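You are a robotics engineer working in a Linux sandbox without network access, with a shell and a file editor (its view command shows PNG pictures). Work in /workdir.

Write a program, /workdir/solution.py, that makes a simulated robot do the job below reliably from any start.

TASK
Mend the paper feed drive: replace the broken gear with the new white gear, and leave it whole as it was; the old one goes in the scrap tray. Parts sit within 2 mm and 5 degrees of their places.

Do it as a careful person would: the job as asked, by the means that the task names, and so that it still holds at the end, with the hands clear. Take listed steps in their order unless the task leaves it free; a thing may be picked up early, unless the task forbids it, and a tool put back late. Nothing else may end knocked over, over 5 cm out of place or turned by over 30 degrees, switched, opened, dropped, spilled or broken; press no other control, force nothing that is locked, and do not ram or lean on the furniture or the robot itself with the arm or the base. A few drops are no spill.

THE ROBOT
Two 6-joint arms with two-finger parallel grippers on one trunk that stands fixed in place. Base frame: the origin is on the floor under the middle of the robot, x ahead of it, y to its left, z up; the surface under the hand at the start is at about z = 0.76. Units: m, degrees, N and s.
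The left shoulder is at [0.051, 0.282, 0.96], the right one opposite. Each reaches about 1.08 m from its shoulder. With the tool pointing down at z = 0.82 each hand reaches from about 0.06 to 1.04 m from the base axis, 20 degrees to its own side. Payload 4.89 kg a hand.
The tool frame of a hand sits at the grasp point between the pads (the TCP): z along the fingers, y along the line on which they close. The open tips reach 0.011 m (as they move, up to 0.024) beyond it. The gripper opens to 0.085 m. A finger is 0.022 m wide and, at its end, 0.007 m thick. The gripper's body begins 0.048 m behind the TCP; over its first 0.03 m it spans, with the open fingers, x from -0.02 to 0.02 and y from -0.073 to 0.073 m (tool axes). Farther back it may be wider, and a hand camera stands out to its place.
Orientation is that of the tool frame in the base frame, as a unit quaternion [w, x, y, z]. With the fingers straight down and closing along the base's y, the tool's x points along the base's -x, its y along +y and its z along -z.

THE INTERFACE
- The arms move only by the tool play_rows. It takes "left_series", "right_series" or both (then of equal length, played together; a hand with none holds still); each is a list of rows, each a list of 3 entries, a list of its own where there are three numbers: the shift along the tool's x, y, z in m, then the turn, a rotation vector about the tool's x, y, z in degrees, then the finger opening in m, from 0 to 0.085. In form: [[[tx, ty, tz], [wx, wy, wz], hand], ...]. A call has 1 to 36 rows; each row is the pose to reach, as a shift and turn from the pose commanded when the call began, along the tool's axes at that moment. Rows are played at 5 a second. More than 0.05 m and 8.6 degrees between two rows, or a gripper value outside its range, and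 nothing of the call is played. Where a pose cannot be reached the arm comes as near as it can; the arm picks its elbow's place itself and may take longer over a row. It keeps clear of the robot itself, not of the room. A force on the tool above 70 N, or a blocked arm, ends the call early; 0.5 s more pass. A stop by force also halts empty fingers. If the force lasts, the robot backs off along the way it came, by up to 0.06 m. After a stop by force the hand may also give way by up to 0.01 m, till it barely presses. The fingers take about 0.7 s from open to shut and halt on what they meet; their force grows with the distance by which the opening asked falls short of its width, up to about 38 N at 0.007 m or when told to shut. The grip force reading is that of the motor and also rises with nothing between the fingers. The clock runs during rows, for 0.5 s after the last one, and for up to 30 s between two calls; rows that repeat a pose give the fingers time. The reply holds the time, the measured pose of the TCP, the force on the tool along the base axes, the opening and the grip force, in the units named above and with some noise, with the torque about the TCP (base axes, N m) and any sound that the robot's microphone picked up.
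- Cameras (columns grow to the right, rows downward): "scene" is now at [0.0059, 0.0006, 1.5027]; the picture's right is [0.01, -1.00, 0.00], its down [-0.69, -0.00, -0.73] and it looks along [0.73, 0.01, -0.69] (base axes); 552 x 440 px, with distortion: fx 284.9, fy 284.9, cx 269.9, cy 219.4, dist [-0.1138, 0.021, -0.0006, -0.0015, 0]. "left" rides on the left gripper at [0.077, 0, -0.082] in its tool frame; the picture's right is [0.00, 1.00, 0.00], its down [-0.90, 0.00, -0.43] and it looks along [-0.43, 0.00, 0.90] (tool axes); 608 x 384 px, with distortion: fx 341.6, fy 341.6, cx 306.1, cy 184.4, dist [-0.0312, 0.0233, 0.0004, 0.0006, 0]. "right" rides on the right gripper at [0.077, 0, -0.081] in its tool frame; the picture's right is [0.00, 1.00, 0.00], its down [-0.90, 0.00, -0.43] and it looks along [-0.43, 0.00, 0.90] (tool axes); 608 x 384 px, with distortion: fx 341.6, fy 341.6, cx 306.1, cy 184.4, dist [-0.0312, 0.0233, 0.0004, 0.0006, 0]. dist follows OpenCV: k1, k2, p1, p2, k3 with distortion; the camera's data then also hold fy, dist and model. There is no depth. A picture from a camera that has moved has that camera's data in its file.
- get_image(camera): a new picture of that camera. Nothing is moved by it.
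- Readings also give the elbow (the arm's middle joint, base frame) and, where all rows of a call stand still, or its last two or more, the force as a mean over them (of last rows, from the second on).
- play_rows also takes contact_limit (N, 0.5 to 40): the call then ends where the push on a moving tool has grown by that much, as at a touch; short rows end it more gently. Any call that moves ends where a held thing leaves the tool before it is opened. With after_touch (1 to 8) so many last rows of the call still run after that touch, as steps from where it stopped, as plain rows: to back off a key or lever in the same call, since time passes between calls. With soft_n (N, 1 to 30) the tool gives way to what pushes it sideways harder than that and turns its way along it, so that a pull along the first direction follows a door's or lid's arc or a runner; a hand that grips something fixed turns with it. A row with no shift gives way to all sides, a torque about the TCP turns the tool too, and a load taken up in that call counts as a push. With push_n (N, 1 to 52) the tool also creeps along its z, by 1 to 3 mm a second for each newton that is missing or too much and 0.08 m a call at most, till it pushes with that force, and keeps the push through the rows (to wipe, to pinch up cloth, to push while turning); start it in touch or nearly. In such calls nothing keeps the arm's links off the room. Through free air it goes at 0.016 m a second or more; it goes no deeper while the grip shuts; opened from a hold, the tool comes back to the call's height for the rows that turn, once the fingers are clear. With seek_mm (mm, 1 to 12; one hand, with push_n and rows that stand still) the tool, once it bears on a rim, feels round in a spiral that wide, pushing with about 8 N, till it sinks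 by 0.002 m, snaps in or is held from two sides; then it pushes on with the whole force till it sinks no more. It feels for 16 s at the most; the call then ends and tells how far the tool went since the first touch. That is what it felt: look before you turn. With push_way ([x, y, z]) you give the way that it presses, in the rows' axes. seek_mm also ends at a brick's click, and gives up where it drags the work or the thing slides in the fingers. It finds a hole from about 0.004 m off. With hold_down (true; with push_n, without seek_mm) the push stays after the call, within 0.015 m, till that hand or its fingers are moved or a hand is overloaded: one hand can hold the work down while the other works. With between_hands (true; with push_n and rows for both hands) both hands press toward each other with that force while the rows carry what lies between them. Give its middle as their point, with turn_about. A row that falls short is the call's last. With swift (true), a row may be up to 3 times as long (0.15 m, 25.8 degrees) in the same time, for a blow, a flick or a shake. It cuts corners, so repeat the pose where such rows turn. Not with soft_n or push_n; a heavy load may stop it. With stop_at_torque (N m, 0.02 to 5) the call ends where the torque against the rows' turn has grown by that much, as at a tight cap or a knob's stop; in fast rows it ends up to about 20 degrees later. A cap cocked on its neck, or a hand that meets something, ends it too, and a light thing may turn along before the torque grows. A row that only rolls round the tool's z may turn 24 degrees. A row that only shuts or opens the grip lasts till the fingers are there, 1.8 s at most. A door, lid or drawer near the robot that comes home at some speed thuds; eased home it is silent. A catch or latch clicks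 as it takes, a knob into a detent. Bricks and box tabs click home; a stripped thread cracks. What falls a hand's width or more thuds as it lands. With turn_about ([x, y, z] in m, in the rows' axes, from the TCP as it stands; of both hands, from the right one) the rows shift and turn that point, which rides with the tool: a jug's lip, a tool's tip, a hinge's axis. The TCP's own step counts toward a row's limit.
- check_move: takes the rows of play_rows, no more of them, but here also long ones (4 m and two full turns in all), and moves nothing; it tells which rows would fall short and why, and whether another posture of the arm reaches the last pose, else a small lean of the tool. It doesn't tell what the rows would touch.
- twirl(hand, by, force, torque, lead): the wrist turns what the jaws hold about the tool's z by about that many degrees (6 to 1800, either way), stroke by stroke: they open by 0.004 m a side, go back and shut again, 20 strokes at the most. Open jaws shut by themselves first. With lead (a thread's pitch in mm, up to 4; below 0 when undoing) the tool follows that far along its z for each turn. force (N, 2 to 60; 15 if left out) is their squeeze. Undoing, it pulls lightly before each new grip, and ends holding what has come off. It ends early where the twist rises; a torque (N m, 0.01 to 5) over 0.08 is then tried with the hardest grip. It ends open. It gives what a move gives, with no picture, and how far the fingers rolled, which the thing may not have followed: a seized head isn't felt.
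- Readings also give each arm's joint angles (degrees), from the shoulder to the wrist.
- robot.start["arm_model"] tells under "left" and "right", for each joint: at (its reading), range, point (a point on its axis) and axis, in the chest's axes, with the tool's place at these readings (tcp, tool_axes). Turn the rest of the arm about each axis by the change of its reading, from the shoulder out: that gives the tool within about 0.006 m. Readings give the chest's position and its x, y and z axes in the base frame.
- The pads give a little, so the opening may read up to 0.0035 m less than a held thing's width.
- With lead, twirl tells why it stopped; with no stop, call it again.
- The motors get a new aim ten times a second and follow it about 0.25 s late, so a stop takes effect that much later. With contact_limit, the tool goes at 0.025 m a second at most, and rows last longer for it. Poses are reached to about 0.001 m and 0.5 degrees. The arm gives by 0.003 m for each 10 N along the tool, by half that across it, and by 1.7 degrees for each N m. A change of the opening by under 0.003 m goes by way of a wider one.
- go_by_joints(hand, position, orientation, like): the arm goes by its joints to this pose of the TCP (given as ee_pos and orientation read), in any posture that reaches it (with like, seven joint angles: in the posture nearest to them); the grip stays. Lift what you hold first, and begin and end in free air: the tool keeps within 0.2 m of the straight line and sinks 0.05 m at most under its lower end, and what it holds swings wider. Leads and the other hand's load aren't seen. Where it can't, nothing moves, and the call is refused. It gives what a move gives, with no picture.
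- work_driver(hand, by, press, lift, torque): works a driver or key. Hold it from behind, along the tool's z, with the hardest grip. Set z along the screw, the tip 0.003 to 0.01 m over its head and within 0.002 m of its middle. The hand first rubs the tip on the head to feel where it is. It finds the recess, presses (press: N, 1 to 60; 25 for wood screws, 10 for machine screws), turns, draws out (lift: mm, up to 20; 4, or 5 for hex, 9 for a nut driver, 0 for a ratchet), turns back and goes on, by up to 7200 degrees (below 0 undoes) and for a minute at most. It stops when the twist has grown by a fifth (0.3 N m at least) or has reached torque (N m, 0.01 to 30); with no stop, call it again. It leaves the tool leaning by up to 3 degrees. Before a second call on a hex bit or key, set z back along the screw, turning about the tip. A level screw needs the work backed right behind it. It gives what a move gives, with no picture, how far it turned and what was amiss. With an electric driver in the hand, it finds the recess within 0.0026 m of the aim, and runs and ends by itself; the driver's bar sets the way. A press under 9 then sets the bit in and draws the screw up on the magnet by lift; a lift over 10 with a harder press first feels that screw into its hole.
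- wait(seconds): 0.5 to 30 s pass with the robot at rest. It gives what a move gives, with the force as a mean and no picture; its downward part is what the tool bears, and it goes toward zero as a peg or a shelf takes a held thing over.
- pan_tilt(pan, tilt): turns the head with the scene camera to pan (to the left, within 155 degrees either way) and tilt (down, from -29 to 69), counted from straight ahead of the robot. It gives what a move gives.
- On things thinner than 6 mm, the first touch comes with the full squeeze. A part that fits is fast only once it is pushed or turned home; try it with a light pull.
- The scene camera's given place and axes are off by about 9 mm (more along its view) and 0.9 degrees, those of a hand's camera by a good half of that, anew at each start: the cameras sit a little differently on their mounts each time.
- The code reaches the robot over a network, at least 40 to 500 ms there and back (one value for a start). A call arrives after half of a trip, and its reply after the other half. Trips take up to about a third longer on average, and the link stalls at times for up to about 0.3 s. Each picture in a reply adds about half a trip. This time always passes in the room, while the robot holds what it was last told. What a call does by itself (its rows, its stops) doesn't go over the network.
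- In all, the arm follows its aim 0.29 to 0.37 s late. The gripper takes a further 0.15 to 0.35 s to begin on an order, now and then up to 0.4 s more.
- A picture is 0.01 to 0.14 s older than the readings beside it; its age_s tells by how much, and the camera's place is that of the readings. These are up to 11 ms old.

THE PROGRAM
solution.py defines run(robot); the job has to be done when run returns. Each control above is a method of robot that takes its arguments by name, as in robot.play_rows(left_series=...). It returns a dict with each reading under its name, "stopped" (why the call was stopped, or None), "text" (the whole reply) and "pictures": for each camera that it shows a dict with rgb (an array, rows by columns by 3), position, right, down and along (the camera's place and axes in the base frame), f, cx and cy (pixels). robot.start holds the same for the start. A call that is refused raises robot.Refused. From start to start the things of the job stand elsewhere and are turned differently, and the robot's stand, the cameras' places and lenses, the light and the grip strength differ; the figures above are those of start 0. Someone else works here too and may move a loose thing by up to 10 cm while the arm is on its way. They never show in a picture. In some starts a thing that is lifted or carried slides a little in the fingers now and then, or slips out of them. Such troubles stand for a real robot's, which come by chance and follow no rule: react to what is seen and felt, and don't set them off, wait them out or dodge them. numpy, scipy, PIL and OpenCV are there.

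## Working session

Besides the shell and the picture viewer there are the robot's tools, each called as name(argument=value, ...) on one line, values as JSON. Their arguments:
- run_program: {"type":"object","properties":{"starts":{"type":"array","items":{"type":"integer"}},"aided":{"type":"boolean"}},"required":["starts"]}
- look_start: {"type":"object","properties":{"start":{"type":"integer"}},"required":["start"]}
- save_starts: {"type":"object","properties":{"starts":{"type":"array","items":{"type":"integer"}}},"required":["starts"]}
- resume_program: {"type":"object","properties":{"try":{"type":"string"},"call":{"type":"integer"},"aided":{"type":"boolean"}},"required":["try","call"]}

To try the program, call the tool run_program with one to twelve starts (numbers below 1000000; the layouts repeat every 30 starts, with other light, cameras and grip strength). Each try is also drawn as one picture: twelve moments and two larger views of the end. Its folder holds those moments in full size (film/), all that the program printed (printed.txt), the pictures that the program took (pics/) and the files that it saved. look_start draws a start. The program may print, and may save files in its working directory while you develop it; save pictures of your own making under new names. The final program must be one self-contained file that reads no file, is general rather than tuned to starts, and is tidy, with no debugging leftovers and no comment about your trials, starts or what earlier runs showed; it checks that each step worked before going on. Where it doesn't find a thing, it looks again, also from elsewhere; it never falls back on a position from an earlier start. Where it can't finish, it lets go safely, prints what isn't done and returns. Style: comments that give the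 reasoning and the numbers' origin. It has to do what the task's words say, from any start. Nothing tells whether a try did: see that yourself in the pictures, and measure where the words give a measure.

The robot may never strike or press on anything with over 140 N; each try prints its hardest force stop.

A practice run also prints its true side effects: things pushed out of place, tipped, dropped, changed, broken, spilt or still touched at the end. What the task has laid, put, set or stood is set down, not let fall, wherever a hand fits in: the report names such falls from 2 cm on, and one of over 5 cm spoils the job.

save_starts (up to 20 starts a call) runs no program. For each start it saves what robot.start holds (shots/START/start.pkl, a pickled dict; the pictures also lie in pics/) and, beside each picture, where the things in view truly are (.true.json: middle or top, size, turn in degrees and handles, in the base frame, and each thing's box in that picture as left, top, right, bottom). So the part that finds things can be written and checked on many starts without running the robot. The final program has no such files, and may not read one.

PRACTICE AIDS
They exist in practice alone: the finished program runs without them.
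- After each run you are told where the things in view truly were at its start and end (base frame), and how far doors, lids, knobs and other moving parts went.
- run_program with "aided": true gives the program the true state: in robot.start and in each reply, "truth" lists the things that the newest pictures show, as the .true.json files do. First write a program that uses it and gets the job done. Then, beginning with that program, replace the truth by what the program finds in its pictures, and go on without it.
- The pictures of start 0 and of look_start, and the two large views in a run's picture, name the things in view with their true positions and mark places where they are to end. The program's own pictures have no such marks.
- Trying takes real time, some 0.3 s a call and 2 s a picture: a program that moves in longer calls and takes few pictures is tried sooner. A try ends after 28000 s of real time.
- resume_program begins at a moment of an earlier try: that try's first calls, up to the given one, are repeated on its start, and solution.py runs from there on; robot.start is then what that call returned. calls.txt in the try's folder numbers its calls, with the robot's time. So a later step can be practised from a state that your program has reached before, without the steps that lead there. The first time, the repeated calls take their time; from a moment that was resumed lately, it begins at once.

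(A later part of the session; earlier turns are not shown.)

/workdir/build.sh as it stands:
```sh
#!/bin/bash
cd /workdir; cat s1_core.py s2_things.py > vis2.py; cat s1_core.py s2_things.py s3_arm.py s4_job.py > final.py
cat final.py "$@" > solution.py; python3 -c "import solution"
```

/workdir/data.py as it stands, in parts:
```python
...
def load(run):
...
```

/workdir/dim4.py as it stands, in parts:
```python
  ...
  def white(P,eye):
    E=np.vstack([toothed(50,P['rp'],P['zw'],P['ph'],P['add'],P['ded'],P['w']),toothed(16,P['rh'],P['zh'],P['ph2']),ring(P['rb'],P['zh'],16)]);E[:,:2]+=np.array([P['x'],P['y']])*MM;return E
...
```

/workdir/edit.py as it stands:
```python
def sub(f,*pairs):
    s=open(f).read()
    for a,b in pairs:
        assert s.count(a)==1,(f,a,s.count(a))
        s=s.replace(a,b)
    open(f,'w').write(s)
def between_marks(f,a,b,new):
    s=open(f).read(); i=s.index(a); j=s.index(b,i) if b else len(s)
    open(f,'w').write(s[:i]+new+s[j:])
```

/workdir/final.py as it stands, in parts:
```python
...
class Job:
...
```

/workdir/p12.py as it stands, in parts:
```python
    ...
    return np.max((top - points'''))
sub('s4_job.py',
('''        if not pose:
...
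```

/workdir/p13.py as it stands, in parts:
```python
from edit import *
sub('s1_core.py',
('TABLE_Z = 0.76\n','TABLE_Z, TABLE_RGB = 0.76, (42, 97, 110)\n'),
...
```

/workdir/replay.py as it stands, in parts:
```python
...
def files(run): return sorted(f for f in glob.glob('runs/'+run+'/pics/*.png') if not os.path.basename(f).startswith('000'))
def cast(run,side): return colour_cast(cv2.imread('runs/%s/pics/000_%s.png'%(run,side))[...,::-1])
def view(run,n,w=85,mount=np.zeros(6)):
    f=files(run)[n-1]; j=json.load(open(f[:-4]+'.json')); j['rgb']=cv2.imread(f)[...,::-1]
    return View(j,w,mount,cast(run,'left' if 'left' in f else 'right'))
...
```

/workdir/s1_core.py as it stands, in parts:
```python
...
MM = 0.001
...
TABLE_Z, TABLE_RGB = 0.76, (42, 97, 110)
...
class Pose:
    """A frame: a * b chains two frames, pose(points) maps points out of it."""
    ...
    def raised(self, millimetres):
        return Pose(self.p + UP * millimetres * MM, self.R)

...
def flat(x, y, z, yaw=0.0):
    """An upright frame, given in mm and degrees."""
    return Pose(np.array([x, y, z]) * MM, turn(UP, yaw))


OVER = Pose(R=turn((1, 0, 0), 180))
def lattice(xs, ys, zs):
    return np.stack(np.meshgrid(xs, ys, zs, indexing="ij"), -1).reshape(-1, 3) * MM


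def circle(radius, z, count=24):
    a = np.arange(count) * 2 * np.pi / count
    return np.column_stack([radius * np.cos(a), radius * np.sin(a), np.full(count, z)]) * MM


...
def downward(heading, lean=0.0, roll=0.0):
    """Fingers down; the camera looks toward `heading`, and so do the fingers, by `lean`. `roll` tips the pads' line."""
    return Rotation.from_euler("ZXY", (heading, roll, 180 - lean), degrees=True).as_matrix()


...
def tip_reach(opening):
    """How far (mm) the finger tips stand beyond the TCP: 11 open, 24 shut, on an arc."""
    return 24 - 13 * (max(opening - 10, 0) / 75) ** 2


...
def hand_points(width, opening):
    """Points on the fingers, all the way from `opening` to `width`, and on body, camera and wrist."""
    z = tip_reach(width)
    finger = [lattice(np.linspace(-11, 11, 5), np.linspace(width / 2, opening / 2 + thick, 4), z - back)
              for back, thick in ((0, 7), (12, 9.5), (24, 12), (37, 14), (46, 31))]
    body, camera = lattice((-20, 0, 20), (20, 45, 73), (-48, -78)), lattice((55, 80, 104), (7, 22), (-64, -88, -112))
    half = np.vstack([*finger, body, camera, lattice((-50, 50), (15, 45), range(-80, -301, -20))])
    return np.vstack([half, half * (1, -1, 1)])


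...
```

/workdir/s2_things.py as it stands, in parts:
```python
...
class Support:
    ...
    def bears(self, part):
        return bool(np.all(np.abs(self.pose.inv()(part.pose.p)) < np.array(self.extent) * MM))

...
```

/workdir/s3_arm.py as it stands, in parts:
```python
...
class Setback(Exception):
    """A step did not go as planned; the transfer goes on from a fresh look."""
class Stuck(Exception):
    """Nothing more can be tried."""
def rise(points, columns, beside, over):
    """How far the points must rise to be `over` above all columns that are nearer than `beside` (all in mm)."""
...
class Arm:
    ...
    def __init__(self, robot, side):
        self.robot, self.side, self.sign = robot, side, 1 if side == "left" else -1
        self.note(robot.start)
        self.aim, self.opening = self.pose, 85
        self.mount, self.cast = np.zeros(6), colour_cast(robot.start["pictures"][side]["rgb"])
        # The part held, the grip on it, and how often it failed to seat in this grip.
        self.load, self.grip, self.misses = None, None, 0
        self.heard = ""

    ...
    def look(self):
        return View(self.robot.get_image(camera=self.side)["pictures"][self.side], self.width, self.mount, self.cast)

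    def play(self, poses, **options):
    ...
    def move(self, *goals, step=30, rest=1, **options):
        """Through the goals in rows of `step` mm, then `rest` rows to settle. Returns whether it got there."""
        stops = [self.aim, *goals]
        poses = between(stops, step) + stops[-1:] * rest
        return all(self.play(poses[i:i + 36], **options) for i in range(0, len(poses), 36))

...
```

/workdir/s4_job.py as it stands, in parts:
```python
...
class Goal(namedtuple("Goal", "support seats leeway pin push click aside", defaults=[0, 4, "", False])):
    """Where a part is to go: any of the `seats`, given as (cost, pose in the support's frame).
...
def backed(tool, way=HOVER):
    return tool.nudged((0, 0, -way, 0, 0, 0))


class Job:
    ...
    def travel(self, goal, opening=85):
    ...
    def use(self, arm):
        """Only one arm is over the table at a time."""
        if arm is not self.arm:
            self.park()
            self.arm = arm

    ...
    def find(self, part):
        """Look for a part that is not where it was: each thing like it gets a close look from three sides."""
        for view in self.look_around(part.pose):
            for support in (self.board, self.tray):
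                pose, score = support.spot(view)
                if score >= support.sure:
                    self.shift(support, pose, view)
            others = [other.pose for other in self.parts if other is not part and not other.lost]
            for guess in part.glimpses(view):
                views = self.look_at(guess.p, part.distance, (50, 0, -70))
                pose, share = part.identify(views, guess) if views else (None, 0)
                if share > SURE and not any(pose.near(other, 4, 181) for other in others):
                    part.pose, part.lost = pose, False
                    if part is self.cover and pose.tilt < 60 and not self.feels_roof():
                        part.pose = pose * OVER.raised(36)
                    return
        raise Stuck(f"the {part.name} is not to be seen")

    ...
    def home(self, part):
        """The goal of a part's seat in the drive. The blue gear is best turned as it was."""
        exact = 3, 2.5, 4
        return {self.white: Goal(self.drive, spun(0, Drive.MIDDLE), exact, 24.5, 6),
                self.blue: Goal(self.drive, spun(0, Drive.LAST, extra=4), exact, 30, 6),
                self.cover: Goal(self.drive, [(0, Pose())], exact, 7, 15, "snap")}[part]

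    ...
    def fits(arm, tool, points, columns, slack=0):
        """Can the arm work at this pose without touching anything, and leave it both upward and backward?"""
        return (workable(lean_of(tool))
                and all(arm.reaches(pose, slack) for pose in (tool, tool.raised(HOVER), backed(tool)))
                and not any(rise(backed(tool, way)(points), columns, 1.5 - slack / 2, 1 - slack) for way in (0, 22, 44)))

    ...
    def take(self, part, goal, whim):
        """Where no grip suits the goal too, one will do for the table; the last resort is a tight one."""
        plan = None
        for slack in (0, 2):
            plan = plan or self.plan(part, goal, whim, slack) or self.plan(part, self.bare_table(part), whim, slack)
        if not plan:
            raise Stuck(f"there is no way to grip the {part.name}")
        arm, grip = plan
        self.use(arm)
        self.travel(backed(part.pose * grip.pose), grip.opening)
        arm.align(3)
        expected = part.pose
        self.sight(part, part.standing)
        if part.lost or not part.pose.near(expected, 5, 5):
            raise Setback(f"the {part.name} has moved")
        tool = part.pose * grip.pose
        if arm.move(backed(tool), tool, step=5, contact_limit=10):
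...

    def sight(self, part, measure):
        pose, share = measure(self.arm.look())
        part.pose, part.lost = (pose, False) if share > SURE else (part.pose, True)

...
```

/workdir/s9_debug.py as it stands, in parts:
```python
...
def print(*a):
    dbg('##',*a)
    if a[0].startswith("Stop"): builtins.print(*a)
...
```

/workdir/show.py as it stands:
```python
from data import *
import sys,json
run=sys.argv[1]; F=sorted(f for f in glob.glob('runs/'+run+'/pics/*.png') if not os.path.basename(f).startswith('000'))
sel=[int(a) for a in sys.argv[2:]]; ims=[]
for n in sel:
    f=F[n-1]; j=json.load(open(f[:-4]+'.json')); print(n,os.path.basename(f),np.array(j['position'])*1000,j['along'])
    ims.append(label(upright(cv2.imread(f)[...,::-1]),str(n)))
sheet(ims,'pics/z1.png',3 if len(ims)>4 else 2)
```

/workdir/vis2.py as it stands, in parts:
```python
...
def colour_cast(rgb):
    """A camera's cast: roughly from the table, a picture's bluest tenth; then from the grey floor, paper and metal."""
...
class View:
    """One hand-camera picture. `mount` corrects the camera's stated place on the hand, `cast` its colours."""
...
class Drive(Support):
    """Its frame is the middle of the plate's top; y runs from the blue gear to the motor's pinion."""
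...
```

```bash
cd /workdir; grep '^##' runs/032*/debug.txt | grep -v Done | cut -c1-200; echo; grep -v '^    ' runs/032_start137/debug.txt | tail -22 | cut -c1-220
```

```text
runs/032_start133/debug.txt:## DROP broken gear [763.8 -10.8 760.0] yaw 4.8 tilt 0.2 {'centre': [0.719, -0.039, 0.776], 'yaw': -65.0, 'tilt': 143}
runs/032_start133/debug.txt:## Going on from a fresh look: dropped.
runs/032_start133/debug.txt:## DROP cover [811.4 120.0 760.0] yaw 0.0 tilt 0.2 {'centre': [0.752, 0.101, 0.778], 'yaw': -99.0, 'tilt': 180}
runs/032_start133/debug.txt:## Going on from a fresh look: dropped.
runs/032_start134/debug.txt:## DROP white gear [759.1  93.8 760.0] yaw 153.4 tilt 0.2 {'centre': [0.767, 0.059, 0.771], 'yaw': -130.0, 'tilt': 180}
runs/032_start134/debug.txt:## Going on from a fresh look: dropped.
runs/032_start134/debug.txt:## Going on from a fresh look: the white gear did not go home.
runs/032_start134/debug.txt:## Going on from a fresh look: the white gear did not go home.
runs/032_start134/debug.txt:## Going on from a fresh look: the white gear did not go home.
runs/032_start135/debug.txt:## DROP white gear [674.9  95.8 760.0] yaw -16.1 tilt 0.2 {'centre': [0.677, 0.094, 0.771], 'yaw': -100.0, 'tilt': 0}
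runs/032_start135/debug.txt:## Going on from a fresh look: dropped.
runs/032_start135/debug.txt:## Going on from a fresh look: the white gear has moved.
runs/032_start135/debug.txt:## Going on from a fresh look: the blue gear has moved.
runs/032_start136/debug.txt:## DROP blue gear [762.9  80.1 760.0] yaw -3.4 tilt 0.4 {'centre': [0.712, 0.138, 0.776], 'yaw': -76.0, 'tilt': 146}
runs/032_start136/debug.txt:## Going on from a fresh look: dropped.
runs/032_start136/debug.txt:## DROP broken gear [ 725.0 -163.7  760.0] yaw 0.4 tilt 0.3 {'centre': [0.761, -0.141, 0.771], 'yaw': 81.0, 'tilt': 0}
runs/032_start136/debug.txt:## Going on from a fresh look: dropped.
runs/032_start136/debug.txt:## DROP cover [771.3  19.9 760.0] yaw -0.2 tilt 0.2 {'centre': [0.673, 0.043, 0.778], 'yaw': -94.0, 'tilt': 180}
runs/032_start136/debug.txt:## Going on from a fresh look: dropped.
runs/032_start137/debug.txt:## DROP white gear [778.0  74.0 760.0] yaw -84.6 tilt 0.4 {'centre': [0.781, 0.072, 0.771], 'yaw': -85.0, 'tilt': 0}
runs/032_start137/debug.txt:## Going on from a fresh look: dropped.
runs/032_start137/debug.txt:## Going on from a fresh look: the white gear slipped out of the fingers.
runs/032_start137/debug.txt:## Going on from a fresh look: the blue gear has moved.
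runs/032_start137/debug.txt:## DROP blue gear [816.5   2.5 760.0] yaw -2.0 tilt 0.1 {'centre': [0.763, 0.008, 0.779], 'yaw': -67.0, 'tilt': 133}
runs/032_start137/debug.txt:## Going on from a fresh look: dropped.
runs/032_start137/debug.txt:## DROP cover [763.3 -28.6 760.0] yaw 0.2 tilt 0.3 {'centre': [0.766, -0.029, 0.778], 'yaw': -91.0, 'tilt': 0}
runs/032_start137/debug.txt:## Going on from a fresh look: dropped.
runs/032_start137/debug.txt:## Stopping, because there is no way to grip the cover. Not done: refit the cover, check the scrap tray.
runs/032_start138/debug.txt:## DROP blue gear [817.5  -9.0 760.0] yaw -0.2 tilt 0.0 {'centre': [0.79, -0.007, 0.773], 'yaw': -79.0, 'tilt': 180}
runs/032_start138/debug.txt:## Going on from a fresh look: dropped.
runs/032_start138/debug.txt:## Going on from a fresh look: the white gear has moved.
runs/032_start139/debug.txt:## DROP blue gear [731.4 192.3 760.0] yaw -1.8 tilt 0.2 {'centre': [0.731, 0.192, 0.779], 'yaw': -91.0, 'tilt': 0}
runs/032_start139/debug.txt:## Going on from a fresh look: dropped.
runs/032_start140/debug.txt:## DROP white gear [718.8 107.8 760.0] yaw -164.2 tilt 0.3 {'centre': [0.718, 0.109, 0.813], 'yaw': -70.0, 'tilt': 2}
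runs/032_start140/debug.txt:## Going on from a fresh look: dropped.
runs/032_start141/debug.txt:## DROP broken gear [ 671.2 -235.9  760.0] yaw -0.5 tilt 0.2 {'centre': [0.67, -0.236, 0.775], 'yaw': -91.0, 'tilt': 0}
runs/032_start141/debug.txt:## Going on from a fresh look: dropped.
runs/032_start141/debug.txt:## DROP blue gear [737.5 -53.6 760.0] yaw -0.2 tilt 0.3 {'centre': [0.689, -0.048, 0.773], 'yaw': -63.0, 'tilt': 180}
runs/032_start141/debug.txt:## Going on from a fresh look: dropped.
runs/032_start141/debug.txt:## Going on from a fresh look: the blue gear did not go home.
runs/032_start141/debug.txt:## DROP cover [694.3 -30.8 760.0] yaw 0.0 tilt 0.3 {'centre': [0.613, -0.029, 0.778], 'yaw': -93.0, 'tilt': 180}
runs/032_start141/debug.txt:## Going on from a fresh look: dropped.
runs/032_start142/debug.txt:## DROP blue gear [769.7  32.2 760.0] yaw -2.6 tilt 0.3 {'centre': [0.743, 0.081, 0.773], 'yaw': -89.0, 'tilt': 180}
runs/032_start142/debug.txt:## Going on from a fresh look: dropped.
runs/032_start142/debug.txt:## DROP cover [689.3 -28.7 760.0] yaw 0.0 tilt 0.2 {'centre': [0.691, -0.029, 0.778], 'yaw': -90.0, 'tilt': 0}
runs/032_start142/debug.txt:## Going on from a fresh look: dropped.

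  spot peg board 0.56 [790.2 149.7 766.0] yaw 2.0 tilt 0.0 err [-1.8 -1.3] true tilt 0 yaw 7.0
  spot scrap tray 0.60 [ 774.7 -297.2  764.0] yaw -30.6 tilt 0.0 err [-10.3   3.8] true tilt 0 yaw -29.0
  pic 52 glimpses blue gear [[678.0, -177.0, 795.0]] [0.685, -0.178, 0.774] 0.1s
  pic 55 identify blue gear [ 686.7 -169.4  761.2] yaw -2.1 tilt 36.1 share 0.94 step [  8.9   1.4 -12.6  71.4 -83.4 -67.2] err [-0.0  0.8 -1.9] true tilt 37 yaw 240.0 1.5s
PLAN blue gear right h88 Goal lean20 roll-7 rho-15 [ 0.0  4.6 32.9] w44/57 0.7s
  pic 56 standing blue gear [ 686.9 -168.8  763.2] yaw -2.0 tilt 37.2 share 0.90 step [0.5 1.6 1.2 1.1 0.2 0.0] err [ 0.3  1.2 -0.1] true tilt 37 yaw 240.0 0.3s
  pic 57 held blue gear [839.9 -61.2 848.7] yaw -0.3 tilt 0.8 share 0.90 step [-0.2 -1.0  1.7 -1.0 -0.1 -0.0] err [-0.1  1.0  1.2] true tilt 1 yaw 235.0 0.4s
  pic 58 placed blue gear [839.7 -61.9 802.7] yaw -0.2 tilt 0.6 share 0.79 step [-0.1 -0.4 -0.7 -0.6  0.3 -0.0] err [-0.3  0.3  0.2] true tilt 0 yaw 235.0 0.2s
## Done: refit the blue gear.
PLAN cover right h89 Goal lean0 roll0 rho0 [-0.0 -0.0 25.5] w54/67 0.1s
  pic 59 standing cover [717.3 -27.4 760.0] yaw 0.8 tilt 0.0 share 0.78 step [-2.4  0.2  0.0  0.0  0.0  1.3] err [-0.7  0.6  0.0] true tilt 0 yaw 1.0 0.4s
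## DROP cover [763.3 -28.6 760.0] yaw 0.2 tilt 0.3 {'centre': [0.766, -0.029, 0.778], 'yaw': -91.0, 'tilt': 0}
## Going on from a fresh look: dropped.
  spot peg board 0.88 [793.9 154.9 766.0] yaw 6.7 tilt 0.0 err [1.9 3.9] true tilt 0 yaw 7.0
  spot scrap tray 0.52 [ 790.8 -288.1  764.0] yaw 57.9 tilt 0.0 err [ 5.8 12.9] true tilt 0 yaw -29.0
  pic 61 glimpses cover [[764.0, -28.0, 760.0], [763.0, -29.0, 760.0]] [0.766, -0.029, 0.778] 1.1s
  pic 64 identify cover [764.3 -27.7 759.4] yaw -1.3 tilt 1.7 share 0.74 step [ 1.0  1.0 -0.6  0.8  1.8 -1.5] err [-1.2  1.1 -0.6] true tilt 0 yaw -1.0 18.8s
PLAN cover none 0.9s
PLAN cover none 1.7s
PLAN cover none 1.0s
PLAN cover none 1.7s
## Stopping, because there is no way to grip the cover. Not done: refit the cover, check the scrap tray.
```

View /workdir/runs/032_start137/film.png

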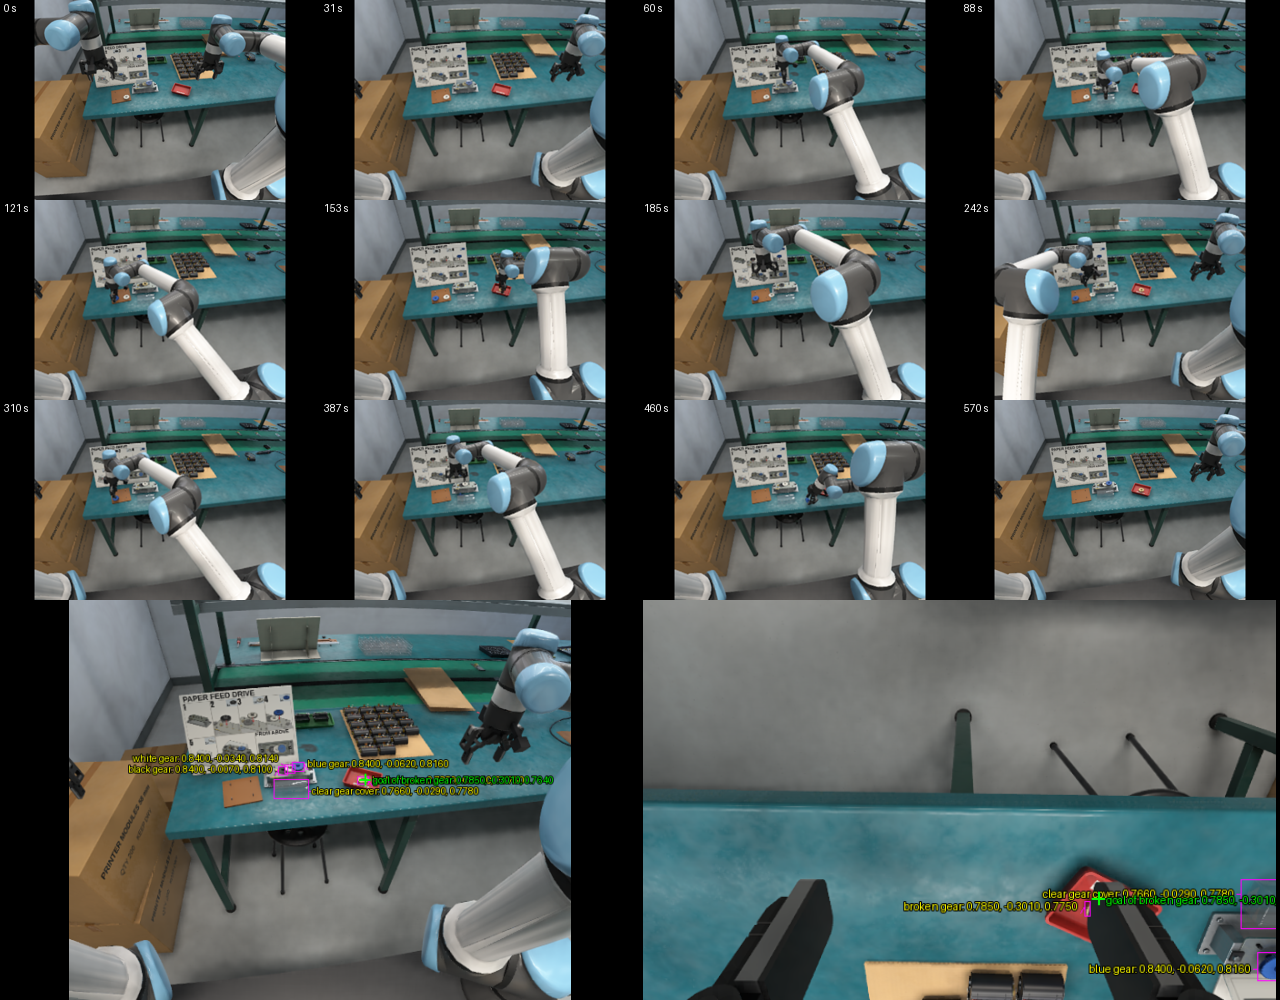

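```bash
cd /workdir; sed -n '/DROP white/,/Done: fit the white/p' runs/032_start134/debug.txt | grep -v 'spot\|travel views\|travel park' | cut -c1-215
```

```text
## DROP white gear [759.1  93.8 760.0] yaw 153.4 tilt 0.2 {'centre': [0.767, 0.059, 0.771], 'yaw': -130.0, 'tilt': 180}
## Going on from a fresh look: dropped.
    70 r travel travel t156 18 [ 680.3   93.6 1002.4] h0 e [-0.8 -0.2 -0.5] F [ 0.3 -0.2  0.5] w85.1
  pic 21 glimpses white gear [[756.0, 60.0, 795.0], [760.0, 92.0, 795.0], [844.0, 24.0, 795.0]] [0.767, 0.059, 0.771] 0.1s
    72 r travel travel t160 12 [761.2  54.5 869.7] h-50 e [-0.3  0.5  0.7] F [ 0.3 -0.6 -0.4] w85.1
    74 r travel travel t163 12 [763.8  60.3 857.9] h0 e [-0.6  0.1 -0.1] F [ 0.1  0.5 -0.4] w85.1
    76 r travel travel t168 15 [758.5  67.5 869.1] h70 e [-0.6 -0.4  0.1] F [-0.3 -1.0 -0.1] w85.1
  pic 24 identify white gear [766.6  58.7 782.1] yaw -0.0 tilt 179.6 share 0.98 step [-19.6  29.6  22.1 -41.0 175.1  -0.5] err [-0.4 -0.2  0.1] true tilt 180 yaw -40.0 1.2s
PLAN white gear none 0.2s
PLAN white gear right h60 Stand lean40 roll0 rho-140 [-5.5  9.5 -3.8] w39/52 0.9s
    78 r travel travel t173 10 [746.7  24.5 818.6] h60 e [-0.2  0.0 -0.7] F [ 0.1 -0.8  0.9] w52.3
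  pic 25 standing white gear [766.6  58.7 782.1] yaw -0.0 tilt 179.6 share 1.00 step [0.0 0.0 0.0 0.0 0.0 0.0] err [-0.4 -0.2  0.1] true tilt 180 yaw -40.0 0.0s
    80 r take bring t177 11 [760.7  49.3 786.1] h60 e [-0.4  0.1  0.3] F [ 0.2  0.0 -0.4] w52.3
    81 r spread take t179 3 [760.8  49.2 786.1] h60 e [-0.3  0.0  0.3] F [-0.4  0.3  0.6] w38.6
    82 r take bring t180 5 [761.0  49.2 798.1] h60 e [-0.1  0.0  0.3] F [ 0.0 -0.6  0.2] w38.6
    83 r take bring t183 6 [760.7  49.1 830.1] h60 e [-0.4 -0.1  0.3] F [ 0.1 -0.8 -0.1] w38.6
    84 r travel travel t189 28 [ 875.4 -408.5  830.2] h90 e [ 0.2 -0.2 -0.1] F [ 0.2  0.1 -1.0] w38.6
  pic 26 held white gear [ 875.0 -413.8  824.3] yaw -11.2 tilt 70.0 share 0.51 step [-2.2  3.0 -1.1 -0.1 -0.3 -0.0] err [0.0 1.9 4.0] true tilt 70 yaw 208.0 0.3s
    86 r lower put t193 14 [ 875.7 -410.5  803.9] h90 e [ 0.1  0.1 15.7] F [-0.4 -0.1  1.3] w38.6 stopped in row 10 (right hand): the force on the tool changed by as mu
    87 r put bring t195 6 [ 875.2 -411.1  826.6] h90 e [-0.5 -0.6 -0.7] F [ 0.6 -0.2  0.1] w38.6
## Going on from a fresh look: the white gear did not go home.
    88 r travel travel t198 10 [ 770.3 -426.0  828.3] h90 e [-0.4 -0.2  1.1] F [ 0.5  0.8 -0.2] w38.6
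  pic 27 held white gear [ 769.8 -432.2  820.9] yaw -10.0 tilt 71.6 share 0.44 step [ 0.8 -1.5  0.2  1.4  1.6 -0.0] err [-0.1  1.4  2.4] true tilt 70 yaw 206.0 0.3s
    90 r lower put t202 13 [ 771.0 -425.6  804.9] h90 e [ 0.3  0.2 16.7] F [0.6 0.1 1.2] w38.6 stopped in row 10 (right hand): the force on the tool changed by as mu
    91 r put bring t204 6 [ 770.3 -425.7  826.6] h90 e [-0.7 -0.1 -0.6] F [ 0.1 -0.1 -0.3] w38.6
## Going on from a fresh look: the white gear did not go home.
    92 r travel travel t207 10 [ 874.6 -426.4  827.1] h90 e [-1.1 -0.8 -0.1] F [-0.5 -0.1 -0.3] w38.6
  pic 28 held white gear [ 874.7 -429.9  823.0] yaw -9.4 tilt 70.8 share 0.37 step [-0.7  2.3 -1.1  0.1  1.9 -0.0] err [0.0 3.7 5.6] true tilt 70 yaw 207.0 0.4s
    94 r lower put t210 13 [ 875.2 -426.2  804.1] h90 e [-0.5 -0.6 15.9] F [-0.8  1.0  2.6] w38.6 stopped in row 10 (right hand): the force on the tool changed by as mu
    95 r put bring t212 6 [ 874.8 -426.5  827.2] h90 e [-0.4 -0.3 -0.0] F [ 0.3 -0.3  0.8] w38.6
## Going on from a fresh look: the white gear did not go home.
    96 r travel travel t216 11 [ 741.0 -425.9  826.9] h90 e [ 0.3 -0.0 -0.3] F [ 0.9  0.2 -0.1] w38.6
  pic 29 held white gear [ 741.0 -432.0  820.1] yaw -11.7 tilt 69.6 share 0.52 step [ 0.9 -0.7  0.4 -0.1 -0.1 -0.0] err [-0.0  1.7  3.0] true tilt 70 yaw 206.0 0.4s
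    98 r lower put t220 13 [ 740.3 -426.0  788.1] h90 e [-0.2 -0.5 -0.5] F [-0.2 -0.7 -0.4] w38.6
    99 r lower put t222 14 [ 740.4 -425.4  785.9] h90 e [-0.1  0.1 16.3] F [0.1 0.2 0.9] w38.6 stopped in row 5 (right hand): the force on the tool changed by as muc
    100 r spread let_go t224 3 [ 740.3 -425.4  785.9] h90 e [-0.1  0.0  0.0] F [ 0.7 -0.3  0.1] w51.9
    101 r let_go put t226 8 [ 740.5 -384.6  801.0] h90 e [-0.0 -0.5  0.0] F [ 0.7 -0.4  0.6] w51.9
  pic 30 placed white gear [ 738.6 -426.8  779.0] yaw -10.3 tilt 72.4 share 0.00 step [-1.8  0.0 -4.2  2.4  1.3  0.0] err [ -2.4 -14.3  11.3] true tilt 0 yaw 188.0 0.2s
    103 r travel travel t232 22 [ 660.4 -430.7 1002.0] h0 e [-1.8  0.4 -0.9] F [ 0.0 -0.5  0.7] w85.0
  pic 31 glimpses white gear [[730.0, -424.0, 795.0]] [0.741, -0.423, 0.771] 0.1s
    105 r travel travel t236 12 [ 735.5 -430.4  879.5] h-50 e [0.3 0.2 0.3] F [-0.6  0.0  0.3] w85.0
    107 r travel travel t240 12 [ 736.8 -424.5  879.1] h-0 e [-1.3 -0.1 -0.1] F [-1.1 -1.1 -0.3] w85.0
    109 r travel travel t244 15 [ 732.6 -417.3  879.0] h70 e [-0.2 -0.5 -0.2] F [-0.4  0.1  0.4] w85.0
  pic 34 identify white gear [ 740.5 -423.5  760.9] yaw -0.0 tilt 0.4 share 0.96 step [  7.8 -12.7 -13.6 -68.3 -18.2  26.4] err [-0.5 -0.5  0.9] true tilt 0 yaw 188.0 1.5s
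PLAN white gear right h90 Goal lean-0 roll0 rho0 [-0.0 -0.0 23.9] w39/52 0.2s
    111 r travel travel t248 7 [ 740.6 -424.2  828.9] h90 e [-0.3 -1.0  0.2] F [-0.8  0.9 -0.1] w52.0
  pic 35 standing white gear [ 740.4 -423.6  760.6] yaw -0.0 tilt 0.3 share 0.98 step [-0.1 -0.0 -0.2 -0.0 -0.2  0.0] err [-0.6 -0.5  0.6] true tilt 0 yaw 188.0 0.2s
    113 r take bring t252 11 [ 740.4 -423.8  784.4] h90 e [-0.0 -0.4 -0.1] F [-0.2  0.4 -0.2] w52.0
    114 r spread take t254 3 [ 740.4 -423.9  784.3] h90 e [-0.0 -0.5 -0.2] F [-0.5  0.7 -0.9] w38.7
    115 r take bring t256 5 [ 740.6 -423.9  795.7] h90 e [ 0.2 -0.5 -0.8] F [ 0.5  0.1 -0.4] w38.7
    116 r take bring t258 6 [ 740.2 -424.1  827.9] h90 e [-0.2 -0.7 -0.6] F [-1.0  0.3  0.0] w38.7
    117 r travel travel t264 23 [888.2 -84.0 869.8] h90 e [-1.4  0.3 -0.8] F [-0.3 -0.3  0.4] w38.7
  pic 36 held white gear [887.6 -83.0 846.6] yaw -0.0 tilt 1.8 share 0.85 step [-0.8  0.5  0.4  0.6  2.1 -0.0] err [-0.1 -0.1  0.6] true tilt 2 yaw 188.0 0.4s
    119 r lower put t267 7 [888.8 -84.4 854.9] h90 e [-0.8 -0.0 -1.0] F [ 0.3 -0.5 -0.3] w38.7
    120 r align lower t268 2 [889.8 -84.5 855.7] h90 e [ 0.2 -0.1 -0.2] F [ 0.5 -0.1  0.0] w38.7
    121 r lower put t272 14 [889.5 -84.8 836.9] h90 e [-0.1 -0.4  0.0] F [1.0 0.6 0.4] w38.7
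    122 r lower put t274 6 [889.7 -84.5 827.1] h90 e [ 0.1 -0.1  3.7] F [-0.5 -0.1  6.8] w38.7
    123 r spread let_go t276 3 [889.6 -84.5 827.2] h90 e [-0.0 -0.1  3.8] F [-0.7  0.3 -0.1] w51.8
    124 r let_go put t279 8 [887.8 -83.6 867.1] h90 e [-1.0  0.5 -0.3] F [0.5 0.4 0.3] w51.8
  pic 37 placed white gear [889.1 -83.7 803.3] yaw -0.0 tilt 0.2 share 0.91 step [-0.7  0.3 -0.4  0.4  0.3  0.0] err [-0.9  0.3  0.3] true tilt 0 yaw 188.0 0.2s
## Done: fit the white gear.
```

```bash
cd /workdir; sed -n '/DROP blue/,/Done: refit the blue/p' runs/032_start141/debug.txt | grep -v 'spot\|travel views\|travel park' | tail -42 | cut -c1-215
```

```text
  pic 36 standing blue gear [689.2 -48.5 786.4] yaw -0.0 tilt 179.3 share 1.00 step [0.0 0.0 0.0 0.0 0.0 0.0] err [ 0.0 -0.5 -0.1] true tilt 180 yaw 27.0 0.0s
    114 r take bring t232 11 [677.2 -48.5 784.6] h0 e [-0.5 -0.0  0.0] F [-0.2  0.1  0.2] w57.1
    115 r spread take t234 3 [677.2 -48.5 784.5] h0 e [-0.5 -0.0 -0.1] F [-0.8  0.1 -0.3] w43.9
    116 r take bring t235 6 [667.6 -48.6 796.5] h0 e [ 0.6 -0.1 -0.1] F [ 0.4  0.2 -0.3] w43.9
    117 r take bring t237 6 [667.5 -49.0 828.5] h0 e [ 0.5 -0.5 -0.1] F [-0.5  0.7 -0.2] w43.9
    118 r travel travel t243 25 [ 725.4 -374.9  832.2] h90 e [-0.0 -1.1 -1.3] F [-0.3  0.8 -0.8] w43.9
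  pic 37 held blue gear [ 725.3 -373.9  823.2] yaw -90.1 tilt 70.5 share 0.64 step [-3.8 -0.1 -2.0 -1.6  0.4 -0.0] err [0.7 2.3 2.7] true tilt 71 yaw 82.0 0.4s
    120 r lower put t246 14 [ 725.5 -377.6  804.9] h89 e [ 0.1 -0.7 13.3] F [-1.1  0.4  2.7] w43.9 stopped in row 11 (right hand): the force on the tool changed by as mu
    121 r put bring t248 7 [ 724.9 -377.6  831.1] h88 e [-0.6  0.0  0.5] F [ 0.1 -0.4 -1.1] w43.9
## Going on from a fresh look: the blue gear did not go home.
    122 r travel travel t251 7 [ 724.6 -437.5  831.3] h90 e [-0.3 -0.6  0.7] F [-0.6  0.0 -0.5] w43.9
  pic 38 held blue gear [ 724.8 -437.2  822.2] yaw -86.5 tilt 69.8 share 0.60 step [ 0.3  0.0  0.5 -0.1  0.0 -0.0] err [0.1 1.1 2.9] true tilt 70 yaw 82.0 0.4s
    124 r lower put t254 13 [ 723.8 -436.6  791.7] h90 e [-1.1  0.0  0.0] F [0.6 0.0 0.2] w43.9
    125 r lower put t256 14 [ 724.0 -436.6  788.5] h90 e [-0.9  0.0 15.8] F [ 0.3 -0.8  0.1] w43.9 stopped in row 5 (right hand): the force on the tool changed by as muc
    126 r spread let_go t258 3 [ 723.9 -436.6  788.5] h90 e [-0.1  0.0  0.0] F [-0.7  0.0 -0.9] w56.6
    127 r let_go put t260 8 [ 723.3 -395.5  803.2] h90 e [-0.3 -0.4  0.2] F [ 0.2  0.2 -0.7] w56.6
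  pic 39 placed blue gear [ 728.2 -435.3  785.1] yaw -86.0 tilt 73.8 share 0.00 step [-5.5  4.1  1.4 -1.7  4.2 -0.1] err [ -4.1 -22.2  14.9] true tilt 37 yaw 51.0 0.2s
    129 r travel travel t265 22 [ 646.1 -435.5 1002.1] h-0 e [-0.1  0.6 -0.8] F [ 0.1  0.4 -0.2] w85.1
  pic 40 glimpses broken gear [[654.0, -251.0, 795.0]] [0.661, -0.24, 0.775] 0.0s
  pic 40 glimpses blue gear [[722.0, -423.0, 795.0]] [0.733, -0.426, 0.774] 0.0s
    131 r travel travel t269 12 [ 728.3 -429.6  884.3] h-50 e [1.2 0.0 0.6] F [-0.2 -0.8 -0.4] w85.1
    133 r travel travel t272 12 [ 729.8 -423.2  883.7] h-0 e [-0.2  0.2 -0.0] F [-0.4  0.5 -0.7] w85.1
    135 r travel travel t276 15 [ 725.2 -415.4  883.4] h70 e [ 0.5  0.4 -0.3] F [-0.5  0.4  0.5] w85.1
  pic 43 identify blue gear [ 726.2 -430.4  762.1] yaw -6.0 tilt 36.6 share 0.79 step [ 14.3   1.9 -11.3 -83.8 -42.9  48.5] err [ 0.0 -0.1 -1.0] true tilt 37 yaw 51.0 1.4s
PLAN blue gear right h42 Goal lean-1 roll7 rho35 [-7.2 -7.2 30.2] w44/57 0.4s
    137 r travel travel t280 9 [ 741.4 -430.4  835.6] h42 e [ 1.1  0.3 -0.4] F [ 0.2 -0.6  0.0] w56.9
  pic 44 standing blue gear [ 726.2 -430.4  762.1] yaw -6.0 tilt 36.6 share 1.00 step [0.0 0.0 0.0 0.0 0.0 0.0] err [ 0.0 -0.1 -1.0] true tilt 37 yaw 51.0 0.0s
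    139 r take bring t283 11 [ 735.7 -426.5  792.4] h42 e [-0.2  0.5  0.0] F [-0.2  0.2  0.4] w56.9
    140 r spread take t285 3 [ 735.6 -426.4  792.3] h42 e [-0.3  0.6 -0.1] F [-0.6  0.2  0.1] w43.5
    141 r take bring t287 5 [ 736.2 -426.7  804.4] h42 e [0.3 0.3 0.0] F [0.4 0.3 0.0] w43.5
    142 r take bring t288 6 [ 736.5 -426.6  836.7] h42 e [0.6 0.4 0.3] F [0.2 0.3 0.4] w43.5
    143 r travel travel t294 22 [734.4 -69.7 879.1] h45 e [ 0.8 -0.1  1.8] F [-0.2 -0.1 -0.1] w43.5
  pic 45 held blue gear [740.8 -64.6 850.4] yaw -0.4 tilt 0.1 share 0.61 step [-0.7 -2.0  1.6 -0.5  0.0 -0.0] err [-0.2 -1.6  1.9] true tilt 1 yaw 54.0 0.4s
    145 r lower put t296 6 [735.4 -67.9 867.8] h45 e [ 1.2 -0.1  1.1] F [-0.7  0.2  0.9] w43.5
    146 r align lower t297 2 [734.6 -67.3 866.7] h45 e [0.4 0.5 0.0] F [ 0.4  0.5 -0.7] w43.5
    147 r lower put t299 14 [735.0 -67.6 862.8] h45 e [ 0.8  0.2 15.1] F [ 0.2 -0.9  0.8] w43.5 stopped in row 7 (right hand): the force on the tool changed by as muc
    148 r lower put t305 3 [733.4 -69.6 832.7] h45 e [ -1.6  -2.0 -30.1] F [0.2 0.4 0.6] w43.5 the right tool went since the first touch: [-0.0015, -0.0018, -0.0299] stopped in row 3 (right hand): it sank and bears 
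    149 r lower put t307 3 [733.4 -69.6 832.6] h45 e [0.0 0.0 3.9] F [-0.2  0.0  7.7] w43.5
    150 r spread let_go t309 3 [733.4 -69.6 832.6] h45 e [0.0 0.0 3.9] F [-0.3  0.6 -0.1] w57.5
    151 r let_go put t311 8 [715.9 -87.0 863.7] h45 e [ 0.4  1.3 -0.6] F [-0.3 -0.3 -0.9] w57.5
  pic 46 placed blue gear [740.5 -62.4 803.2] yaw 0.4 tilt 0.1 share 0.54 step [ 0.6  1.5 -0.9 -1.0  0.4 -0.0] err [ 0.5 -0.4  0.7] true tilt 0 yaw 55.0 0.2s
## Done: refit the blue gear.
```

```bash
cd /workdir; cp -r s1_core.py s2_things.py s3_arm.py s4_job.py old/ ; cat > p14.py <<'E'
from edit import *
sub('s1_core.py',
('''    half = np.vstack([*finger, body, camera, lattice((-50, 50), (15, 45), range(-80, -301, -20))])
''','''    # The wrist's front comes lowest when the hand leans; there the points lie close enough to meet the tray's rim.
    front, wrist = lattice(-50, range(5, 46, 10), range(-80, -130, -8)), lattice((-50, 50), (15, 45), range(-80, -301, -20))
    half = np.vstack([*finger, body, camera, front, wrist])
'''))
sub('s4_job.py',
('''        if not plan:
            raise Stuck(f"there is no way to grip the {part.name}")
''','''        if not plan:
            self.draw_aside(part)
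            raise Setback(f"the {part.name} had to be drawn into the open")
'''),
('''    def sight(self, part, measure):
''','''    def draw_aside(self, part):
        """Where no finger fits beside a part on the table, shut fingers on top of it draw it 30 mm into the open."""
        columns, points = self.columns(part), part.pose(part.outline)

        def crowding(shift):
            return sum(bool(rise((points + shift * share) * (1, 1, 0), columns[1:], beside, 0))
                       for share in (0.5, 1) for beside in range(-9, 30, 3))

        shift, top = min(circle(30, 0, 12), key=crowding), np.r_[points.mean(0)[:2], points[:, 2].max()]
        tools = [Pose(top, downward(heading)).raised(tip_reach(0)) for heading in (90, -90, 0)]
        ways = [(arm, tool) for arm, tool in product((self.arm, *self.arms), tools)
                if all(self.fits(arm, pose, hand_points(0, 0), columns) for pose in (tool, Pose(shift) * tool))]
        if not ways or crowding(shift) >= crowding(0) or any(support.bears(part) for support in self.supports):
            raise Stuck(f"there is no way to grip the {part.name}")
        arm, tool = ways[0]
        self.use(arm)
        self.travel(backed(tool), 0)
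        arm.move(tool.raised((TABLE_Z - top[2]) / MM), step=2, contact_limit=3)
        arm.move(Pose(shift) * arm.aim, step=3, push_n=5)
        arm.move(Pose(shift) * backed(tool), step=8)
        part.pose, part.lost = Pose(shift) * part.pose, True

    def sight(self, part, measure):
'''),
('''                        part.pose = pose * OVER.raised(36)
''','''                        part.pose = pose * OVER.raised(36) * flat(0, 0, 0, 180)  # it rolls over its long side
'''),
('''        """The goal of a part's seat in the drive. The blue gear is best turned as it was."""''',
 '''        """The goal of a part's seat in the drive. Blue gear and cover fit other ways round, but go best as they were."""'''),
('''Goal(self.drive, [(0, Pose())], exact, 7, 15, "snap")}[part]''','''Goal(self.drive, [(0, Pose()), (12, flat(0, 0, 0, 180))], exact, 7, 15, "snap")}[part]'''))
E
python3 p14.py; grep -n 'draw_aside\|goal.click or not' s4_job.py; cat runs/032_start137/calls.txt | tail -5; grep -n 'DROP cover' -A3 -B3 runs/032_start137/debug.txt | cut -c1-200; grep -n 'DROP cover' -A3 -B3 runs/032_start141/debug.txt | cut -c1-200
```

```text
329:                if part.lost or self.arm.load or goal.click or not goal.holds(part.pose):
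340:            self.draw_aside(part)
367:    def draw_aside(self, part):
206 531.0 s get_image
207 552.2 s play_rows
208 557.3 s play_rows
209 559.8 s play_rows
210 570.2 s play_rows
216-    195 r take bring t504 6 [717.0 -28.6 829.9] h91 e [-0.3 -1.2  0.4] F [ 0.2  0.4 -1.6] w54.4
217-    196 r travel travel t507 7 [763.2 -29.1 845.1] h90 e [-1.1 -0.7 -0.3] F [-0.5 -0.9  0.0] w54.4
218-    197 r travel put t510 11 [790.1 -29.4 880.1] h90 e [-0.7 -0.5 -0.3] F [ 1.0 -0.5  0.7] w85.5
219:## DROP cover [763.3 -28.6 760.0] yaw 0.2 tilt 0.3 {'centre': [0.766, -0.029, 0.778], 'yaw': -91.0, 'tilt': 0}
220-## Going on from a fresh look: dropped.
221-    199 r travel travel t515 17 [ 684.5  -29.9 1002.4] h0 e [-0.8 -1.3 -0.5] F [0.0 0.1 0.1] w85.5
222-  spot peg board 0.88 [793.9 154.9 766.0] yaw 6.7 tilt 0.0 err [1.9 3.9] true tilt 0 yaw 7.0
179-    158 r take bring t324 6 [621.1 -29.8 829.6] h90 e [0.0 0.4 0.1] F [-0.6  0.2  0.2] w54.5
180-    159 r travel travel t326 9 [694.3 -30.2 854.1] h90 e [-0.3 -0.3 -1.1] F [ 0.6 -0.6 -0.4] w54.5
181-    160 r travel put t329 10 [697.9 -29.6 889.6] h90 e [-0.1  0.2 -0.6] F [0.9 0.1 0.2] w85.2
182:## DROP cover [694.3 -30.8 760.0] yaw 0.0 tilt 0.3 {'centre': [0.613, -0.029, 0.778], 'yaw': -93.0, 'tilt': 180}
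183-## Going on from a fresh look: dropped.
184-    162 r travel travel t333 17 [ 616.0  -30.2 1003.8] h-0 e [-0.4  0.6  0.9] F [-0.1  0.9 -0.3] w85.2
185-  spot peg board 0.79 [681.9 233.0 766.0] yaw -78.6 tilt 0.0 err [ 2.9 -3.0] true tilt 0 yaw 11.0
```

```bash
cd /workdir; cat > s9_resume.py <<'E'

# resume at the last step: all is in place but the cover, which has been dropped
def steps(self):
    def state():
        self.white.pose=self.drive.pose*Drive.MIDDLE; self.broken.pose=self.tray.pose*Pose()
        self.cover.pose=self.drive.pose*flat(-70,0,-42); self.cover.lost=True
    return [("find the things", self.survey),("state",state),("refit the cover", partial(self.bring, self.cover, self.home)),("check the scrap tray", self.check_tray)]
Job.steps=steps
_run2=run
def run(robot):
    st=dict(robot.start); st['pictures']={s:robot.get_image(camera=s)['pictures'][s] for s in ('left','right')}
    class R:
        start=st; Refused=robot.Refused
        def play_rows(s,**k): return robot.play_rows(**k)
        def get_image(s,**k): return robot.get_image(**k)
    _run2(R())
E
./build.sh s9_debug.py s9_resume.py; python3 -c "import solution"
```

```text
(no output)
```

resume_program(try="032_start137", call=199, aided=true)

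```text
start 137: the program ran to its end; ended at 581 s after 27 calls; force stops 0; side effects: none; picture: runs/033_start137/film.png
truly, at the start (base frame, m): black gear middle [0.84, -0.007, 0.81], turned -90.0 degrees; white gear middle [0.759, 0.108, 0.777], turned -83.0 degrees; blue gear middle [0.84, -0.062, 0.816], turned -90.0 degrees; clear gear cover middle [0.84, -0.03, 0.82], turned -90.0 degrees; broken gear middle [0.84, -0.034, 0.814], turned -90.0 degrees; scrap tray top [0.785, -0.301, 0.764], turned -119.0 degrees; scrap tray middle [0.785, -0.301, 0.772], turned -119.0 degrees; gear peg board middle [0.792, 0.151, 0.768], turned -83.0 degrees
truly, at the end (base frame, m): black gear middle [0.84, -0.007, 0.81], turned -89.0 degrees; white gear middle [0.84, -0.034, 0.814], turned -109.0 degrees; blue gear middle [0.84, -0.062, 0.816], turned 145.0 degrees; clear gear cover middle [0.766, -0.029, 0.778], turned -91.0 degrees; broken gear middle [0.785, -0.301, 0.775], turned -89.0 degrees; scrap tray top [0.785, -0.301, 0.764], turned -119.0 degrees
Stopping, because the drive is not to be seen. Not done: find the things, state, refit the cover, check the scrap tray.
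```

```bash
cd /workdir; grep -v '^    ' runs/033_start137/debug.txt | cut -c1-200; python3 show.py 033_start137 3 4 5 6; grep CAL runs/032_start137/debug.txt; grep 'spot drive' runs/03[0-2]*/debug.txt | awk '{print $4}' | sort | uniq -c | tr '\n' ' '
```

```text
  spot drive 0.00 None 
  spot drive 0.00 None 
  spot drive 0.00 None 
  spot drive 0.00 None 
  spot drive 0.00 None 
  spot drive 0.00 None 
  spot drive 0.00 None 
  spot drive 0.00 None 
  spot drive 0.00 None 
  spot drive 0.00 None 
  spot drive 0.00 None 
## Stopping, because the drive is not to be seen. Not done: find the things, state, refit the cover, check the scrap tray.
3 244_left.png [ 583.6  299.6 1211.1] [0.4318, 0.0029, -0.902]
4 246_left.png [ 604.5   -0.7 1210. ] [0.4321, 0.0026, -0.9018]
5 248_left.png [ 645.5  299.4 1082.8] [0.4296, 0.0018, -0.903]
6 250_left.png [ 664.    -0.8 1084. ] [0.4294, 0.0018, -0.9031]
  CAL 3 [-0.5 -1.8  6.5 -0.1 -0.2 -0.1] [839.5 -30.3 802.0] yaw 0.1 tilt 0.0 share 0.82 1.5s
  CAL 4 [ 1.0 -6.0 -1.1  0.2 -0.2 -0.1] [839.6 -29.4 802.0] yaw -0.5 tilt 0.0 share 0.78 2.3s
      1 0.64       2 0.66       2 0.67       5 0.68       3 0.69       5 0.70       2 0.71      10 0.72       6 0.73       3 0.74       7 0.75       6 0.76       2 0.77       5 0.78       3 0.79       1 0.80       2 0.81       1 0.82       1 0.83       1 0.85 
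```

View /workdir/pics/z1.png

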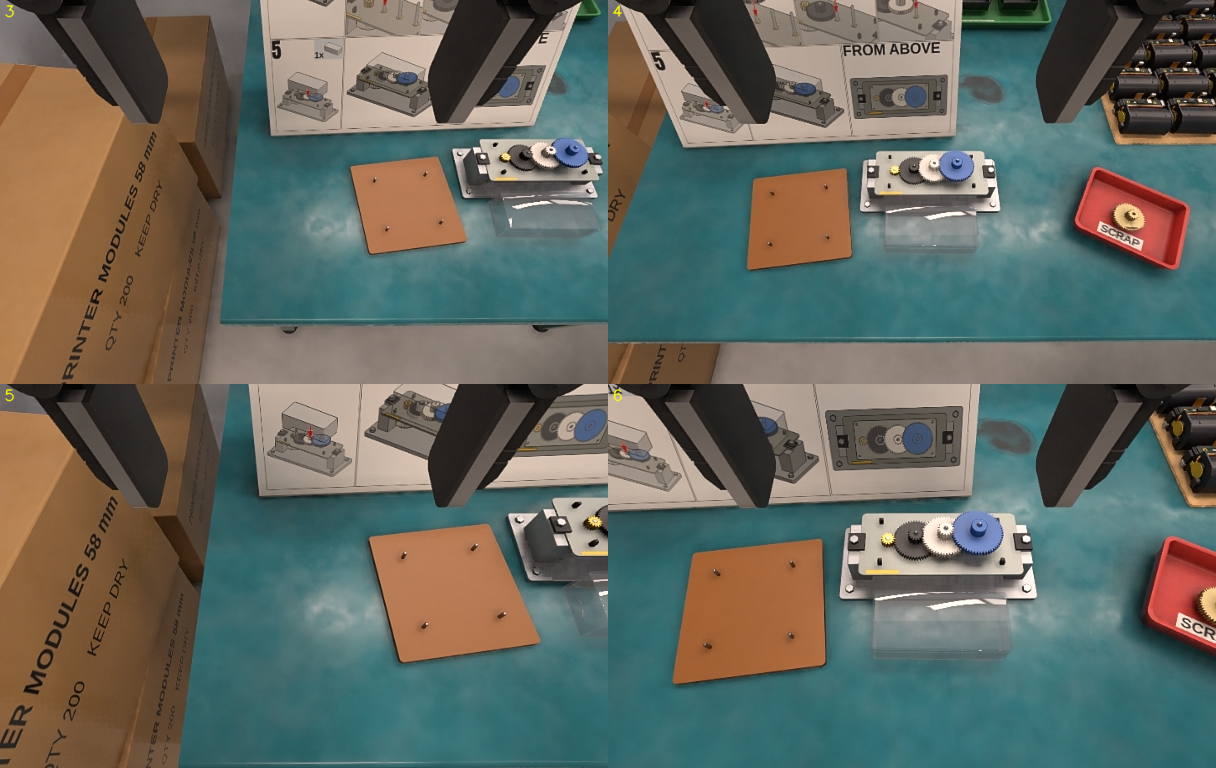

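```bash
cd /workdir; cat > t_cast6.py <<'E'
from replay import *
import pickle
np.set_printoptions(precision=3)
for n in (1,2,3,4): f=files('033_start137')[n-1]; print(f,colour_cast(cv2.imread(f)[...,::-1]))
print(cast('032_start137','left'),cast('032_start137','right'))
rows=pickle.load(open('casts.pkl','rb'))
def norm(c): return c/c.mean(-1,keepdims=True)
ims=[cv2.imread([f for f in files(r['run']) if k[1] in f][0])[::2,::2,::-1].astype(np.float32) for k,r in rows.items()]
E=np.array([norm(colour_cast(im)/r['plate']) for im,r in zip(ims,rows.values())]); print(np.median(E,0))
for c in (None,(0.72,1,1.28),(1.28,1,0.72),(1,1.15,1),(1,0.87,1)):
    D=[]
    for im,r in zip(ims,rows.values()):
        b=norm(r['plate']*[1.02,.987,.992]); cc=b if c is None else np.array(c)
        D.append(np.ptp(norm(colour_cast(np.clip(im/b*cc,0,255)))/norm(cc)))
    print(c,np.median(D),np.sort(D)[-5:])
E
python3 t_cast6.py
```

```text
runs/033_start137/pics/240_left.png [1.303 0.981 0.718]
runs/033_start137/pics/241_right.png [1.055 0.996 0.949]
runs/033_start137/pics/244_left.png [1.091 0.991 0.918]
runs/033_start137/pics/246_left.png [1.089 0.992 0.918]
[1.090 0.992 0.919] [1.048 0.995 0.956]
[1.025 0.987 0.987]
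None 0.01610803196457844 [0.047 0.048 0.051 0.053 0.076]
(0.72, 1, 1.28) 0.015530937040845572 [0.043 0.045 0.048 0.051 0.076]
(1.28, 1, 0.72) 0.014869362322820545 [0.043 0.044 0.044 0.051 0.075]
(1, 1.15, 1) 0.015192948281764984 [0.043 0.044 0.048 0.052 0.076]
(1, 0.87, 1) 0.0160916594664256 [0.047 0.049 0.052 0.057 0.076]
```

```bash
cd /workdir; python3 - <<'E'
from edit import *
sub('s3_arm.py',
('''np.zeros(6), colour_cast(robot.start["pictures"][side]["rgb"])''','''np.zeros(6), None'''),
('''        return View(self.robot.get_image(camera=self.side)["pictures"][self.side], self.width, self.mount, self.cast)
''','''        """A new view. The first is an overview of the table, and gives the camera's cast."""
        picture = self.robot.get_image(camera=self.side)["pictures"][self.side]
        if self.cast is None:
            self.cast = colour_cast(picture["rgb"])
        return View(picture, self.width, self.mount, self.cast)
'''))
sub('replay.py',("""cv2.imread('runs/%s/pics/000_%s.png'%(run,side))[...,::-1])""","""cv2.imread([f for f in files(run) if side in f][0])[...,::-1])"""))
between_marks('s9_resume.py','_run2=run',None,'')
E
./build.sh s9_debug.py s9_resume.py; python3 -c "import solution"
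```

```text
(no output)
```

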